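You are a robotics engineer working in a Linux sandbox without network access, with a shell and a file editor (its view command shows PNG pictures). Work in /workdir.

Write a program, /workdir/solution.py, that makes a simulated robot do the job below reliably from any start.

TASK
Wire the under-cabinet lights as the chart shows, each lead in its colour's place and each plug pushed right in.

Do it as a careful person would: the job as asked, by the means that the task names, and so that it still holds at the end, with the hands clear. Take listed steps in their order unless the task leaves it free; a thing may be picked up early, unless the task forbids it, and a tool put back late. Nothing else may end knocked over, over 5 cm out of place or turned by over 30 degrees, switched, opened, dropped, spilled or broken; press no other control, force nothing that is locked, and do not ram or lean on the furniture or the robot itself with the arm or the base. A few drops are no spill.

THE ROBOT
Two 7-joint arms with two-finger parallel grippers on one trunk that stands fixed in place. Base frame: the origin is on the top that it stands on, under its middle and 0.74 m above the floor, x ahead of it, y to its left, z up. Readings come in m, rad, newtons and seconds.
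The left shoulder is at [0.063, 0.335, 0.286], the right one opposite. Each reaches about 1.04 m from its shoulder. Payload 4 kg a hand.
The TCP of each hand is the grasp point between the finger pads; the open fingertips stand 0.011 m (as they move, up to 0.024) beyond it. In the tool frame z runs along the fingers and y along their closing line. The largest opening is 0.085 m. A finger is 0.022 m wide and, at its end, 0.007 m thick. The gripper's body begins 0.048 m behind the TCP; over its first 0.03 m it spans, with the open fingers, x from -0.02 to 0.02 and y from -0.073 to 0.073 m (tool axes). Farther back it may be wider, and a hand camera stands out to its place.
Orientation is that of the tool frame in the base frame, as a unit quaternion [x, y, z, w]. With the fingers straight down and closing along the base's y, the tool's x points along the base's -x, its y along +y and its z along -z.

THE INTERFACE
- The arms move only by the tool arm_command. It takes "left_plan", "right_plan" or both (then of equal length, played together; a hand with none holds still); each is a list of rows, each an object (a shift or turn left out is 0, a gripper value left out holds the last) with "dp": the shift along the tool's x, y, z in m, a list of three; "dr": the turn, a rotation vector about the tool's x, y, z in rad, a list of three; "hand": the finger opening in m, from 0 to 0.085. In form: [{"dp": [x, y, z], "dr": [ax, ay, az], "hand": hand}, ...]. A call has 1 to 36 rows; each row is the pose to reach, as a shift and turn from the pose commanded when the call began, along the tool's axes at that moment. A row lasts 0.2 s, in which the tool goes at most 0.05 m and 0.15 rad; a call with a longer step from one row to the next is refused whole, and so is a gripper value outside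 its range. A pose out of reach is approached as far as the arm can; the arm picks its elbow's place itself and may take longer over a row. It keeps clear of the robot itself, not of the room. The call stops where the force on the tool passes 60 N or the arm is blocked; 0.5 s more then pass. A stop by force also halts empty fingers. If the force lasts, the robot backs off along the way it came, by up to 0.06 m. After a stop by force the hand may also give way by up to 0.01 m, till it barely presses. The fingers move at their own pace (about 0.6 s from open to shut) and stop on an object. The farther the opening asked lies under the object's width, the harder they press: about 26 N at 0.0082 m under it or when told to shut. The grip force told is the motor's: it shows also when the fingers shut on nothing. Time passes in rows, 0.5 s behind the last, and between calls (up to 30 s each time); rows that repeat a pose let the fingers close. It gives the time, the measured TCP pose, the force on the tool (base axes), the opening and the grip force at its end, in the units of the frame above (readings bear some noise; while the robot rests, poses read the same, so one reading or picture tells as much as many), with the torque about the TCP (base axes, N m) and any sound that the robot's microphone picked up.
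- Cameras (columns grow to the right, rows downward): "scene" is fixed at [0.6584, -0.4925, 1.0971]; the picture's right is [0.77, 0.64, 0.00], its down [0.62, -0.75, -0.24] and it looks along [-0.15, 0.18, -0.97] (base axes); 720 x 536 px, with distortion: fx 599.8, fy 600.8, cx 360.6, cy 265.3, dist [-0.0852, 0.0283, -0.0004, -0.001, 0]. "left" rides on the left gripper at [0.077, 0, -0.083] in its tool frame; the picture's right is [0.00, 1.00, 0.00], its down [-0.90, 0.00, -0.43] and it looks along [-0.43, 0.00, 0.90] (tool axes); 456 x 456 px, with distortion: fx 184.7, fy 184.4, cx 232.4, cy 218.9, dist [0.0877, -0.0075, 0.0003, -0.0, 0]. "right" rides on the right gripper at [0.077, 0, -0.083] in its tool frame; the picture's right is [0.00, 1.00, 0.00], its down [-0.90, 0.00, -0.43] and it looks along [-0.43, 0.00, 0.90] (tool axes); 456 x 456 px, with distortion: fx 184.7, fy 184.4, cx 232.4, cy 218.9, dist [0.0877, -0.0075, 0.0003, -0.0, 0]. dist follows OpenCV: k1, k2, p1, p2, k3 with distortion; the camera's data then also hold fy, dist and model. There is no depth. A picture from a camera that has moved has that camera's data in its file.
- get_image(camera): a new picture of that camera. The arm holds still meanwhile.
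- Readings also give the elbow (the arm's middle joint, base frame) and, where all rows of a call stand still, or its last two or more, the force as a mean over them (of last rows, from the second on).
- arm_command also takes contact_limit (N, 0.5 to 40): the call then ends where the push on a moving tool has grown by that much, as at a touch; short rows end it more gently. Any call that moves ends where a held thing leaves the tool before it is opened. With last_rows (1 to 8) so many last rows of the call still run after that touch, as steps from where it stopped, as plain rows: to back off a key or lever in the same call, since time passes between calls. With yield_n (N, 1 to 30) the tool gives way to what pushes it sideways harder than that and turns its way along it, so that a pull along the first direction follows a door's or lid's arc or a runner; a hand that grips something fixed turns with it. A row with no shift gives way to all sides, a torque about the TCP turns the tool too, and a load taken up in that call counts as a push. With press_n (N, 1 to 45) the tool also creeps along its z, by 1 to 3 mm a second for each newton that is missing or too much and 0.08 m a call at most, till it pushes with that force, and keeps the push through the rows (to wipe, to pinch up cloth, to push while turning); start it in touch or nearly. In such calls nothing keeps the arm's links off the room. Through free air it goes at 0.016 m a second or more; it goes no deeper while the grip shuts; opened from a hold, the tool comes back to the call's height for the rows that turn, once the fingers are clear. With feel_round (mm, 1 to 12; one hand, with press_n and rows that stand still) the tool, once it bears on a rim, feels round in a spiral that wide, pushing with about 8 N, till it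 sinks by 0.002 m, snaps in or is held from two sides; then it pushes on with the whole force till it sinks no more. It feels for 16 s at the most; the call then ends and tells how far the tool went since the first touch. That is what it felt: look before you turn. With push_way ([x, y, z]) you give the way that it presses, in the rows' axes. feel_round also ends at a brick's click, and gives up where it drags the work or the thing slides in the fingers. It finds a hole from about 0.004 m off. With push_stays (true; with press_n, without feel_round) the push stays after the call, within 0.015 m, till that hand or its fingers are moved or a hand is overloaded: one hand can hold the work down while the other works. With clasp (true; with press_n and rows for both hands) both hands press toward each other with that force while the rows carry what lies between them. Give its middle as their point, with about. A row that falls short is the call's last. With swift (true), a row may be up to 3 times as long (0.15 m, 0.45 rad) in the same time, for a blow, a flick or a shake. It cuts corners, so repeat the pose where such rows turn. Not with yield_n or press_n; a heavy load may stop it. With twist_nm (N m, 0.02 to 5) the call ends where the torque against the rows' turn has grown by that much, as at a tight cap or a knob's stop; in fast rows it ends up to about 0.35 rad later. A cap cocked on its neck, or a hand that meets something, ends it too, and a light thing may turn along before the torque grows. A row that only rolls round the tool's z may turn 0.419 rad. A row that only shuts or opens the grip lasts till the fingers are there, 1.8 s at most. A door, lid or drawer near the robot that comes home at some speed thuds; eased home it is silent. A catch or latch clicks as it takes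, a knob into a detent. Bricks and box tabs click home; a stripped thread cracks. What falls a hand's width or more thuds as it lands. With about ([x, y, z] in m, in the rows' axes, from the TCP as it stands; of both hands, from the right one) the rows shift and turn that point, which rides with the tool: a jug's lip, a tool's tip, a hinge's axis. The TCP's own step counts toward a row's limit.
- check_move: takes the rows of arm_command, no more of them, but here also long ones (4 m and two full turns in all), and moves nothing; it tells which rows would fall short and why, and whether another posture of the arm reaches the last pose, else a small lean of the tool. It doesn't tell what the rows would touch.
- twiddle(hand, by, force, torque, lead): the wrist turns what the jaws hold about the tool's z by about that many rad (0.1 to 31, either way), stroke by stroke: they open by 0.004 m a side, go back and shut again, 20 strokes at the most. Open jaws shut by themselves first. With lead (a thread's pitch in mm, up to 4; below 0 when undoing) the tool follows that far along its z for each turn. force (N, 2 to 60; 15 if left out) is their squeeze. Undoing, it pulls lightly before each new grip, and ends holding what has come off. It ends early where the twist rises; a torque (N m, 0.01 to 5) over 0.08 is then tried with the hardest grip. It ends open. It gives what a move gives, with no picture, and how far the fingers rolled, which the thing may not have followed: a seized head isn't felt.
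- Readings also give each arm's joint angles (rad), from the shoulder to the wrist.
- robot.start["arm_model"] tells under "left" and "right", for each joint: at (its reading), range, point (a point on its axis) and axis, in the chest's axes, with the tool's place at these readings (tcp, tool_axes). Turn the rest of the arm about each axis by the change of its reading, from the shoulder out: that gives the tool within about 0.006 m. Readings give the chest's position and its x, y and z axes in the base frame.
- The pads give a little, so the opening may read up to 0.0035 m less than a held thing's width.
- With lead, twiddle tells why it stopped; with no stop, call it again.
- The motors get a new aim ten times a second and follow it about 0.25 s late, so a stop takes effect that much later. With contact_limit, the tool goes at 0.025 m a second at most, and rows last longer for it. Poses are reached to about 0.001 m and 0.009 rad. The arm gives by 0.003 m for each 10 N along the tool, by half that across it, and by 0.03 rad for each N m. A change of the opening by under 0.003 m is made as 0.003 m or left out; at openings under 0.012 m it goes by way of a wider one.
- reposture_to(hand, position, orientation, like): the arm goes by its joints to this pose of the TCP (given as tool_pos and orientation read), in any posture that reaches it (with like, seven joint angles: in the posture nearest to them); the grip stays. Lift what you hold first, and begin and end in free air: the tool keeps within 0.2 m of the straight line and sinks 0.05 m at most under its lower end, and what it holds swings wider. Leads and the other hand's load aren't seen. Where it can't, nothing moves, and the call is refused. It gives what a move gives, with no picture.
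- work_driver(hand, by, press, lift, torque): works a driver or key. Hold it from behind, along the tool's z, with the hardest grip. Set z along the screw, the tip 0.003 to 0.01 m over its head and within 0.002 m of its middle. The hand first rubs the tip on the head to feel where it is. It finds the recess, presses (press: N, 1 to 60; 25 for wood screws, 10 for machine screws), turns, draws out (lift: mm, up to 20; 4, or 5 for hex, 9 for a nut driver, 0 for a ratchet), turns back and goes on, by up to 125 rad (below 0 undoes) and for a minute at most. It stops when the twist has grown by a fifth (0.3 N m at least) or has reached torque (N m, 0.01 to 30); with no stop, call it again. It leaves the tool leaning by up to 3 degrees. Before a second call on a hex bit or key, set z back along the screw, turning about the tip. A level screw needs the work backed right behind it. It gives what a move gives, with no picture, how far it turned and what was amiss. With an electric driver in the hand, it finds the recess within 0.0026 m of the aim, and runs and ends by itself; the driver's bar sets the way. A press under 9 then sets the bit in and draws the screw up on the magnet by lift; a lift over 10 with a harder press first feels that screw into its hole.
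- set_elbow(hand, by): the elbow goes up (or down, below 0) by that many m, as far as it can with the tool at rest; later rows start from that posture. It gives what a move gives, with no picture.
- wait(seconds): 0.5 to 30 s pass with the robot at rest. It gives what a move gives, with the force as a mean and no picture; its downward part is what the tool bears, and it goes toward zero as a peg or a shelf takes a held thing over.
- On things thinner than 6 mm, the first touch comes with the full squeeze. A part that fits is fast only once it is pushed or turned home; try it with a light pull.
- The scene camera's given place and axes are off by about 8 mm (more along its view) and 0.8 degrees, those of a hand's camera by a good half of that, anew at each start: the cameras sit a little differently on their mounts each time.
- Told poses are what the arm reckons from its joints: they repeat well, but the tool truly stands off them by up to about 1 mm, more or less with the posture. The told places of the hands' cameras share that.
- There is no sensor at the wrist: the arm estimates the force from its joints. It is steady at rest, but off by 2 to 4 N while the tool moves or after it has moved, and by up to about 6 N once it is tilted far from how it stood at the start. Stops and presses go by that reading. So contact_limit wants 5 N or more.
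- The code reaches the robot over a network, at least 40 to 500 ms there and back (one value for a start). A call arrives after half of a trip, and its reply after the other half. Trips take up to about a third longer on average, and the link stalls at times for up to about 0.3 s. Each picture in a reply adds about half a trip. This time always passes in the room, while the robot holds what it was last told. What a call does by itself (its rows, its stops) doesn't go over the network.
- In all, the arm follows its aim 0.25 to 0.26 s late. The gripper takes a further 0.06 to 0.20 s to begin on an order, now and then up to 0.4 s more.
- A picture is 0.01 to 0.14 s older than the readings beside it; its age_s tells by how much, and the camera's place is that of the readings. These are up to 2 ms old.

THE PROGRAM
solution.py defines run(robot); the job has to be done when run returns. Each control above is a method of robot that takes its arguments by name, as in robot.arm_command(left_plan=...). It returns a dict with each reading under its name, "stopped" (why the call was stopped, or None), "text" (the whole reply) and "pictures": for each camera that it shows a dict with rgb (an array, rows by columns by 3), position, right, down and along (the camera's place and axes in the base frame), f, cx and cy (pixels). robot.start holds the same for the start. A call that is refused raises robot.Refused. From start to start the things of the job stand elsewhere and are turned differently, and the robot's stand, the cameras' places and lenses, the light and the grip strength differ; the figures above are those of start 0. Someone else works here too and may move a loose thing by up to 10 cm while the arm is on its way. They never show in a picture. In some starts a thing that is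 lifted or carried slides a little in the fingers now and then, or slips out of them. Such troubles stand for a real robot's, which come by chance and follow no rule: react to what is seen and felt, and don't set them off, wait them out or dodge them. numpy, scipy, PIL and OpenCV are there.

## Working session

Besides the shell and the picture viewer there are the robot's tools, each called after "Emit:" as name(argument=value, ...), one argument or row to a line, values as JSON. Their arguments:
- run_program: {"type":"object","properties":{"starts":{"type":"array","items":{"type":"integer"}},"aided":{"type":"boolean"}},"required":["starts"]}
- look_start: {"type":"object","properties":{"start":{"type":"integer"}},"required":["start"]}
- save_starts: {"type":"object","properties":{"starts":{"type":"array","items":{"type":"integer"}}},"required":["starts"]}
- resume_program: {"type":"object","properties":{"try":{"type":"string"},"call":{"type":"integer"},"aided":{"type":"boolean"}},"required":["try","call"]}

Start 0 reads:
t: 0.0
left_tool_pos: [0.5427, -0.0249, 0.2866]
left_orientation: [0.001, 1.0, 0.001, 0.0]
left_wrist_force: [0.0, 0.0, 0.0]
left_moment: [0.0, 0.0, 0.0]
left_opening: 0.0853
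left_grip_force: 0.1
left_joint angles: [0.574, 0.752, -0.154, 0.82, 0.106, 1.576, 2.457]
left_elbow: [0.3041, 0.1789, 0.5941]
right_tool_pos: [0.4182, -0.6253, 0.2934]
right_orientation: [0.0, 1.0, 0.0, 0.0]
right_wrist_force: [0.0, 0.0, 0.0]
right_moment: [0.0, 0.0, 0.0]
right_opening: 0.0853
right_grip_force: 0.0
right_joint angles: [-0.557, 0.386, 0.202, 1.424, -0.079, 1.34, -2.379]
right_elbow: [0.192, -0.4191, 0.6749]
chest position: [0.0, -0.0001, 0.2859]
chest axes: [[1.0, -0.0002, 0.0], [0.0002, 1.0, 0.0], [0.0, 0.0, 1.0]]
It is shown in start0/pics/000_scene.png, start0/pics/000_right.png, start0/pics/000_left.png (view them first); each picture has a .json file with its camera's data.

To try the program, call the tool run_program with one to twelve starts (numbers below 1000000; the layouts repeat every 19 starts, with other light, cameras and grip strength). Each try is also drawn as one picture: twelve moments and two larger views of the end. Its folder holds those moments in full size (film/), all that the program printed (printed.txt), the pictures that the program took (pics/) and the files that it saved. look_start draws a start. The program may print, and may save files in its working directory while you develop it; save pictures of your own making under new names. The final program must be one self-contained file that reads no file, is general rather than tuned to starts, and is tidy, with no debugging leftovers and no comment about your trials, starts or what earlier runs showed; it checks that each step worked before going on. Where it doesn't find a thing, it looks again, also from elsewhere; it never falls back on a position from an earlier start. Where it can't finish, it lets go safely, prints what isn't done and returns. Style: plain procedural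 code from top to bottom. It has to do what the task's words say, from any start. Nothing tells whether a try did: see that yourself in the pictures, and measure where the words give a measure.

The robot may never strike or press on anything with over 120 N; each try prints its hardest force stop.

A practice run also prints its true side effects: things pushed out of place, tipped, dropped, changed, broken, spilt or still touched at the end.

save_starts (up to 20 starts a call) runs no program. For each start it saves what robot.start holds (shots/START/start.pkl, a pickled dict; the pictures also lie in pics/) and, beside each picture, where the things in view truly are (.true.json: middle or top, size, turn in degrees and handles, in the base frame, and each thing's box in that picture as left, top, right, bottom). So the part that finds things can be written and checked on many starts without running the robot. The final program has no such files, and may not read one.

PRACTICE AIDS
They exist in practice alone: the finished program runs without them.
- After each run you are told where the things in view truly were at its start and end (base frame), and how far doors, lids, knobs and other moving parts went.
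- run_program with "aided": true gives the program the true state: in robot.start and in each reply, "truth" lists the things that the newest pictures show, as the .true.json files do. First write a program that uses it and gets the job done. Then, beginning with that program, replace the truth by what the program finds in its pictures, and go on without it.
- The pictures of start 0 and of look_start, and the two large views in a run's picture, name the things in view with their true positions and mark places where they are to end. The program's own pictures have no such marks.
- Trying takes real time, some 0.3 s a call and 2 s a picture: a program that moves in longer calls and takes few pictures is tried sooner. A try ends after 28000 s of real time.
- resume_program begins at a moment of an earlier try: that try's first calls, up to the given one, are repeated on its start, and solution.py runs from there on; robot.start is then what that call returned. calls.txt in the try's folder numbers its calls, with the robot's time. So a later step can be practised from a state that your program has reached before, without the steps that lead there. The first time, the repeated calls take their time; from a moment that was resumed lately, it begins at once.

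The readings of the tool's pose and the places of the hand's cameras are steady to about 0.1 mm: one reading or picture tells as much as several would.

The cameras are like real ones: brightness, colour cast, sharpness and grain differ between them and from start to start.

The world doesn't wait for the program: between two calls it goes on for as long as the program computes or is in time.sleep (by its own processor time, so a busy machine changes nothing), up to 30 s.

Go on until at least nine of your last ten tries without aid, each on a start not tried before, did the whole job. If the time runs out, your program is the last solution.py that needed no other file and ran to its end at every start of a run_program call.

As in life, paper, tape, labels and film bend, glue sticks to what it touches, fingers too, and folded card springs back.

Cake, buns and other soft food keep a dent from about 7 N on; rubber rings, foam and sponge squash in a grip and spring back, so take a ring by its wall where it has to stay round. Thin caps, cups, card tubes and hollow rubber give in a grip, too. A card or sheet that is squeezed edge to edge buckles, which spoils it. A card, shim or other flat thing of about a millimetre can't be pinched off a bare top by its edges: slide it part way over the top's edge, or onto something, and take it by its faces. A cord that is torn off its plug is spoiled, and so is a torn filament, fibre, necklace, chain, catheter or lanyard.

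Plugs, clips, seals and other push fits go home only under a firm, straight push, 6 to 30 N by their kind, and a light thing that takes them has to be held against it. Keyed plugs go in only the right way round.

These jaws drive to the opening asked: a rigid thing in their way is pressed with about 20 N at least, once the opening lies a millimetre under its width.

```bash
cd /workdir && ls -laR . | head -50 && cat start0/pics/*.json && nproc && free -g
```

```text
.:
total 16
drwxr-xr-x  4 agent agent 4096 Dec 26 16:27 .
drwxr-xr-x 22 root  root  4096 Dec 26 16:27 ..
drwxr-xr-x  2 agent agent 4096 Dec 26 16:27 pics
drwxr-xr-x  3 agent agent 4096 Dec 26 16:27 start0

./pics:
total 8
drwxr-xr-x 2 agent agent 4096 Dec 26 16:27 .
drwxr-xr-x 4 agent agent 4096 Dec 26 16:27 ..

./start0:
total 12
drwxr-xr-x 3 agent agent 4096 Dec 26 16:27 .
drwxr-xr-x 4 agent agent 4096 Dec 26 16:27 ..
drwxr-xr-x 2 agent agent 4096 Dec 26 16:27 pics

./start0/pics:
total 1128
drwxr-xr-x 2 agent agent   4096 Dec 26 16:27 .
drwxr-xr-x 3 agent agent   4096 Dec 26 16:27 ..
-rw-r--r-- 1 agent agent    270 Jan  1  1970 000_left.json
-rw-r--r-- 1 agent agent 318982 Jan  1  1970 000_left.png
-rw-r--r-- 1 agent agent    271 Jan  1  1970 000_right.json
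-rw-r--r-- 1 agent agent 266729 Jan  1  1970 000_right.png
-rw-r--r-- 1 agent agent    276 Jan  1  1970 000_scene.json
-rw-r--r-- 1 agent agent 541691 Jan  1  1970 000_scene.png
{"position": [0.4658, -0.0254, 0.37], "right": [0.0006, 1.0, 0.0021], "down": [0.9025, -0.0014, 0.4306], "along": [0.4306, 0.0016, -0.9025], "f": 184.7, "cx": 232.4, "cy": 218.9, "fy": 184.4, "dist": [0.0877, -0.0075, 0.0003, -0.0, 0], "model": "radial", "age_s": 0.037}{"position": [0.3415, -0.6261, 0.3762], "right": [-0.001, 1.0, 0.0012], "down": [0.9029, 0.0004, 0.4299], "along": [0.4299, 0.0014, -0.9029], "f": 184.7, "cx": 232.4, "cy": 218.9, "fy": 184.4, "dist": [0.0877, -0.0075, 0.0003, -0.0, 0], "model": "radial", "age_s": 0.022}{"position": [0.6584, -0.4925, 1.0971], "right": [0.7711, 0.6367, 0.0], "down": [0.6185, -0.7492, -0.237], "along": [-0.1509, 0.1827, -0.9715], "f": 599.8, "cx": 360.6, "cy": 265.3, "fy": 600.8, "dist": [-0.0852, 0.0283, -0.0004, -0.001, 0], "model": "radial", "age_s": 0.015}2
               total        used        free      shared  buff/cache   available
Mem:               3           0           3           0           0           3
Swap:              0           0           0
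```

View /workdir/start0/pics/000_scene.png

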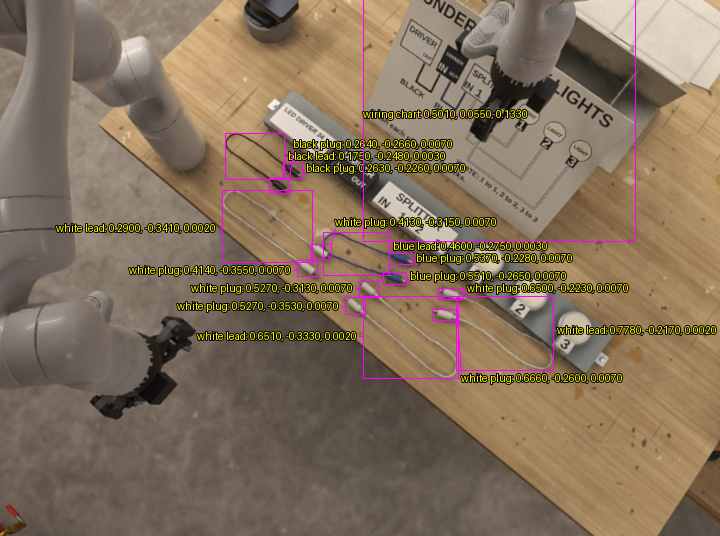

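View /workdir/start0/pics/000_left.png

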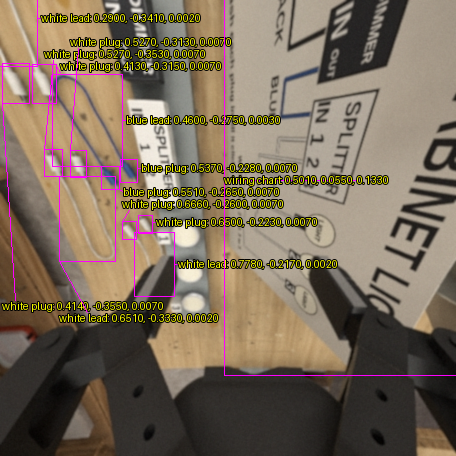

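View /workdir/start0/pics/000_right.png

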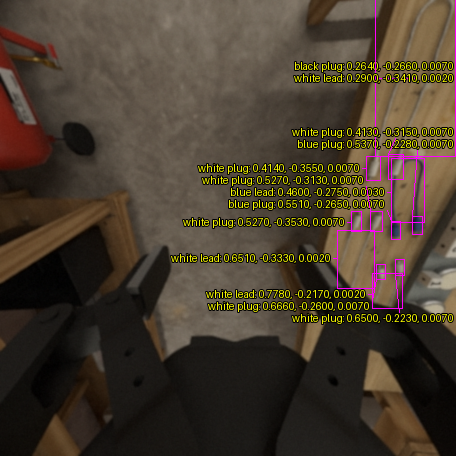

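Emit:
save_starts(
  starts=[0,1,2,3,4,5,6,7,8,9,10,11,12,13,14,15,16,17,18],
)

```text
shots/0: start.pkl, pics/000_scene.true.json, pics/000_right.true.json, pics/000_left.true.json
shots/1: start.pkl, pics/000_scene.true.json, pics/000_right.true.json, pics/000_left.true.json
shots/2: start.pkl, pics/000_scene.true.json, pics/000_right.true.json, pics/000_left.true.json
shots/3: start.pkl, pics/000_scene.true.json, pics/000_right.true.json, pics/000_left.true.json
shots/4: start.pkl, pics/000_scene.true.json, pics/000_right.true.json, pics/000_left.true.json
shots/5: start.pkl, pics/000_scene.true.json, pics/000_right.true.json, pics/000_left.true.json
shots/6: start.pkl, pics/000_scene.true.json, pics/000_right.true.json, pics/000_left.true.json
shots/7: start.pkl, pics/000_scene.true.json, pics/000_right.true.json, pics/000_left.true.json
shots/8: start.pkl, pics/000_scene.true.json, pics/000_right.true.json, pics/000_left.true.json
shots/9: start.pkl, pics/000_scene.true.json, pics/000_right.true.json, pics/000_left.true.json
shots/10: start.pkl, pics/000_scene.true.json, pics/000_right.true.json, pics/000_left.true.json
shots/11: start.pkl, pics/000_scene.true.json, pics/000_right.true.json, pics/000_left.true.json
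shots/12: start.pkl, pics/000_scene.true.json, pics/000_right.true.json, pics/000_left.true.json
shots/13: start.pkl, pics/000_scene.true.json, pics/000_right.true.json, pics/000_left.true.json
shots/14: start.pkl, pics/000_scene.true.json, pics/000_right.true.json, pics/000_left.true.json
shots/15: start.pkl, pics/000_scene.true.json, pics/000_right.true.json, pics/000_left.true.json
shots/16: start.pkl, pics/000_scene.true.json, pics/000_right.true.json, pics/000_left.true.json
shots/17: start.pkl, pics/000_scene.true.json, pics/000_right.true.json, pics/000_left.true.json
shots/18: start.pkl, pics/000_scene.true.json, pics/000_right.true.json, pics/000_left.true.json
```

```bash
cd /workdir && ls -R shots/0 && cat shots/0/pics/000_scene.true.json && python3 -c "
import pickle
s=pickle.load(open('shots/0/start.pkl','rb'))
for k,v in s.items():
    if k=='pictures':
        for c,p in v.items(): print(c,{a:(b.shape if hasattr(b,'shape') and a=='rgb' else b) for a,b in p.items()})
    else: print(k,':',v)
"; python3 -V; pip list 2>/dev/null
```

```text
shots/0:
pics
start.pkl

shots/0/pics:
000_left.json
000_left.png
000_left.true.json
000_right.json
000_right.png
000_right.true.json
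000_scene.json
000_scene.png
000_scene.true.json
{"time_s": 0.0, "things": [{"name": "black lead", "centre": [0.175, -0.248, 0.003], "corners": [[0.243, -0.266, 0.007], [0.242, -0.226, 0.007], [0.117, -0.239, 0.002], [0.119, -0.265, 0.002]], "top_z": 0.007, "box": [225, 133, 284, 179]}, {"name": "black plug", "centre": [0.264, -0.266, 0.007], "size": [0.014, 0.014, 0.046], "yaw": 105.0, "tilt": 90, "foot_top_z": [0.0, 0.014], "box": [269, 178, 289, 193]}, {"name": "black plug", "centre": [0.263, -0.226, 0.007], "size": [0.014, 0.014, 0.046], "yaw": -94.0, "tilt": 90, "foot_top_z": [0.0, 0.014], "box": [283, 163, 302, 178]}, {"name": "blue lead", "centre": [0.46, -0.275, 0.003], "corners": [[0.531, -0.273, 0.007], [0.517, -0.236, 0.007], [0.403, -0.275, 0.002], [0.413, -0.305, 0.002]], "top_z": 0.007, "box": [323, 232, 389, 275]}, {"name": "blue plug", "centre": [0.551, -0.265, 0.007], "size": [0.014, 0.014, 0.046], "yaw": 114.0, "tilt": 90, "foot_top_z": [0.0, 0.014], "box": [383, 272, 406, 284]}, {"name": "blue plug", "centre": [0.537, -0.228, 0.007], "size": [0.014, 0.014, 0.046], "yaw": -74.0, "tilt": 90, "foot_top_z": [0.0, 0.014], "box": [389, 253, 412, 264]}, {"name": "white lead", "centre": [0.778, -0.217, 0.002], "corners": [[0.868, -0.22, 0.002], [0.865, -0.194, 0.002], [0.67, -0.215, 0.007], [0.685, -0.252, 0.007]], "top_z": 0.007, "box": [456, 296, 553, 370]}, {"name": "white plug", "centre": [0.666, -0.26, 0.007], "size": [0.014, 0.014, 0.046], "yaw": 114.0, "tilt": 90, "foot_top_z": [0.0, 0.014], "box": [432, 309, 457, 320]}, {"name": "white plug", "centre": [0.65, -0.223, 0.007], "size": [0.014, 0.014, 0.046], "yaw": -70.0, "tilt": 90, "foot_top_z": [0.0, 0.014], "box": [438, 288, 463, 299]}, {"name": "white lead", "centre": [0.29, -0.341, 0.002], "corners":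 [[0.394, -0.356, 0.007], [0.392, -0.316, 0.007], [0.199, -0.331, 0.002], [0.203, -0.362, 0.002]], "top_z": 0.007, "box": [222, 190, 312, 262]}, {"name": "white plug", "centre": [0.414, -0.355, 0.007], "size": [0.014, 0.014, 0.046], "yaw": 96.0, "tilt": 90, "foot_top_z": [0.0, 0.014], "box": [297, 260, 317, 276]}, {"name": "white plug", "centre": [0.413, -0.315, 0.007], "size": [0.014, 0.014, 0.046], "yaw": -92.0, "tilt": 90, "foot_top_z": [0.0, 0.014], "box": [311, 244, 331, 259]}, {"name": "white lead", "centre": [0.651, -0.333, 0.002], "corners": [[0.739, -0.346, 0.002], [0.737, -0.316, 0.002], [0.547, -0.313, 0.007], [0.547, -0.353, 0.007]], "top_z": 0.007, "box": [363, 296, 458, 378]}, {"name": "white plug", "centre": [0.527, -0.353, 0.007], "size": [0.014, 0.014, 0.046], "yaw": 93.0, "tilt": 90, "foot_top_z": [0.0, 0.014], "box": [345, 297, 365, 314]}, {"name": "white plug", "centre": [0.527, -0.313, 0.007], "size": [0.014, 0.014, 0.046], "yaw": -95.0, "tilt": 90, "foot_top_z": [0.0, 0.014], "box": [359, 281, 378, 297]}, {"name": "wiring chart", "centre": [0.501, 0.055, 0.133], "size": [0.42, 0.193, 0.265], "yaw": 0.0, "tilt": 0, "foot_top_z": [0.0, 0.265], "box": [363, -15, 635, 241]}]}stopped : None
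text : t: 0.0
left_tool_pos: [0.5427, -0.0249, 0.2866]
left_orientation: [0.001, 1.0, 0.001, 0.0]
left_wrist_force: [0.0, 0.0, 0.0]
left_moment: [0.0, 0.0, 0.0]
left_opening: 0.0853
left_grip_force: 0.1
left_joint angles: [0.574, 0.752, -0.154, 0.82, 0.106, 1.576, 2.457]
left_elbow: [0.3041, 0.1789, 0.5941]
right_tool_pos: [0.4182, -0.6253, 0.2934]
right_orientation: [0.0, 1.0, 0.0, 0.0]
right_wrist_force: [0.0, 0.0, 0.0]
right_moment: [0.0, 0.0, 0.0]
right_opening: 0.0853
right_grip_force: 0.0
right_joint angles: [-0.557, 0.386, 0.202, 1.424, -0.079, 1.34, -2.379]
right_elbow: [0.192, -0.4191, 0.6749]
chest position: [0.0, -0.0001, 0.2859]
chest axes: [[1.0, -0.0002, 0.0], [0.0002, 1.0, 0.0], [0.0, 0.0, 1.0]]
t : 0.0
left_tool_pos : [0.5427, -0.0249, 0.2866]
left_orientation : [0.001, 1.0, 0.001, 0.0]
left_wrist_force : [0.0, 0.0, 0.0]
left_moment : [0.0, 0.0, 0.0]
left_opening : 0.0853
left_grip_force : 0.1
left_joint angles : [0.574, 0.752, -0.154, 0.82, 0.106, 1.576, 2.457]
left_elbow : [0.3041, 0.1789, 0.5941]
right_tool_pos : [0.4182, -0.6253, 0.2934]
right_orientation : [0.0, 1.0, 0.0, 0.0]
right_wrist_force : [0.0, 0.0, 0.0]
right_moment : [0.0, 0.0, 0.0]
right_opening : 0.0853
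right_grip_force : 0.0
right_joint angles : [-0.557, 0.386, 0.202, 1.424, -0.079, 1.34, -2.379]
right_elbow : [0.192, -0.4191, 0.6749]
chest position : [0.0, -0.0001, 0.2859]
chest axes : [[1.0, -0.0002, 0.0], [0.0002, 1.0, 0.0], [0.0, 0.0, 1.0]]
scene {'position': array([ 0.6584, -0.4925,  1.0971]), 'right': array([0.7711, 0.6367, 0.    ]), 'down': array([ 0.6185, -0.7492, -0.237 ]), 'along': array([-0.1509,  0.1827, -0.9715]), 'f': 599.8, 'cx': 360.6, 'cy': 265.3, 'fy': 600.8, 'dist': array([-0.0852,  0.0283, -0.0004, -0.001 ,  0.    ]), 'model': 'radial', 'age_s': 0.015, 'rgb': (536, 720, 3)}
right {'position': array([ 0.3415, -0.6261,  0.3762]), 'right': array([-0.001 ,  1.    ,  0.0012]), 'down': array([9.029e-01, 4.000e-04, 4.299e-01]), 'along': array([ 0.4299,  0.0014, -0.9029]), 'f': 184.7, 'cx': 232.4, 'cy': 218.9, 'fy': 184.4, 'dist': array([ 0.0877, -0.0075,  0.0003, -0.    ,  0.    ]), 'model': 'radial', 'age_s': 0.022, 'rgb': (456, 456, 3)}
left {'position': array([ 0.4658, -0.0254,  0.37  ]), 'right': array([6.0e-04, 1.0e+00, 2.1e-03]), 'down': array([ 0.9025, -0.0014,  0.4306]), 'along': array([ 0.4306,  0.0016, -0.9025]), 'f': 184.7, 'cx': 232.4, 'cy': 218.9, 'fy': 184.4, 'dist': array([ 0.0877, -0.0075,  0.0003, -0.    ,  0.    ]), 'model': 'radial', 'age_s': 0.037, 'rgb': (456, 456, 3)}
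arm_model : {'left': {'at': [0.57369, 0.75171, -0.15394, 0.81961, 0.10612, 1.57673, 2.45655], 'range': [[-3.05433, 3.05433], [-2.19911, 2.19911], [-3.05433, 3.05433], [0.03491, 2.53073], [-3.05433, 3.05433], [-2.04204, 2.04204], [-3.05433, 3.05433]], 'point': [[0.06, 0.33, -0.1283], [0.0629, 0.3345, 0.0], [0.187, 0.2619, 0.1537], [0.3037, 0.179, 0.3081], [0.461, 0.0421, 0.3099], [0.5428, -0.0251, 0.3105], [0.5428, -0.025, 0.143]], 'axis': [[0.0, 0.0, -1.0], [0.5427, 0.84, 0.0], [0.5736, -0.3706, 0.7306], [0.6303, 0.7693, -0.1047], [0.7739, -0.6333, 0.0055], [0.6333, 0.7739, 0.0012], [0.0004, 0.0013, -1.0]], 'slides': [False, False, False, False, False, False, False], 'tcp': [0.5428, -0.0248, 0.001], 'tool_axes': [[-1.0, 0.0009, -0.0004], [0.0009, 1.0, 0.0013], [0.0004, 0.0013, -1.0]]}, 'right': {'at': [-0.55606, 0.38554, 0.20316, 1.42367, -0.07802, 1.34059, -2.37853], 'range': [[-3.05433, 3.05433], [-2.19911, 2.19911], [-3.05433, 3.05433], [0.03491, 2.53073], [-3.05433, 3.05433], [-2.04204, 2.04204], [-3.05433, 3.05433]], 'point': [[0.06, -0.33, -0.1283], [0.0572, -0.3346, 0.0], [0.121, -0.3817, 0.195], [0.1925, -0.4188, 0.3894], [0.3435, -0.5543, 0.3413], [0.4182, -0.6254, 0.3171], [0.4183, -0.6253, 0.1497]], 'axis': [[0.0, 0.0, 1.0], [0.5279, 0.8493, 0.0], [-0.3193, 0.1985, -0.9266], [0.6758, 0.7331, -0.0759], [-0.7039, 0.6725, 0.2285], [0.6908, 0.723, 0.0], [0.0002, -0.0002, 1.0]], 'slides': [False, False, False, False, False, False, False], 'tcp': [0.4182, -0.6253, 0.0076], 'tool_axes': [[-1.0, -0.0005, 0.0002], [-0.0005, 1.0, 0.0002], [-0.0002, 0.0002, -1.0]]}}
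Python 3.13.15
```

```bash
cd /workdir && mkdir -p v && python3 -c "
import cv2, numpy, scipy; print(cv2.__version__, numpy.__version__, scipy.__version__)
import numpy as np
for s in [0,1,2,3]:
    im=cv2.imread(f'shots/{s}/pics/000_scene.png')
    cv2.imwrite(f'v/s{s}.png',cv2.resize(im,None,fx=2,fy=2,interpolation=cv2.INTER_CUBIC))
ims=[cv2.imread(f'shots/{s}/pics/000_scene.png') for s in range(19)]
ims.append(ims[0]*0)
for k in range(0,20,4):
    cv2.imwrite(f'v/m{k}.png',np.vstack([np.hstack(ims[k:k+2]),np.hstack(ims[k+2:k+4])]))
"; which gcc g++ cc; python3 -c "import matplotlib" ; python3 -c "import torch"; python3 -c "import sklearn"; fc-list | head
```

```text
4.12.0 2.3.5 1.16.1which: no gcc in (/usr/local/sbin:/usr/local/bin:/usr/sbin:/usr/bin:/sbin:/bin)
which: no g++ in (/usr/local/sbin:/usr/local/bin:/usr/sbin:/usr/bin:/sbin:/bin)
which: no cc in (/usr/local/sbin:/usr/local/bin:/usr/sbin:/usr/bin:/sbin:/bin)
Traceback (most recent call last):
  File "<string>", line 1, in <module>
    import matplotlib
ModuleNotFoundError: No module named 'matplotlib'
Traceback (most recent call last):
  File "<string>", line 1, in <module>
    import torch
ModuleNotFoundError: No module named 'torch'
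Traceback (most recent call last):
  File "<string>", line 1, in <module>
    import sklearn
ModuleNotFoundError: No module named 'sklearn'
bash: fc-list: command not found
```

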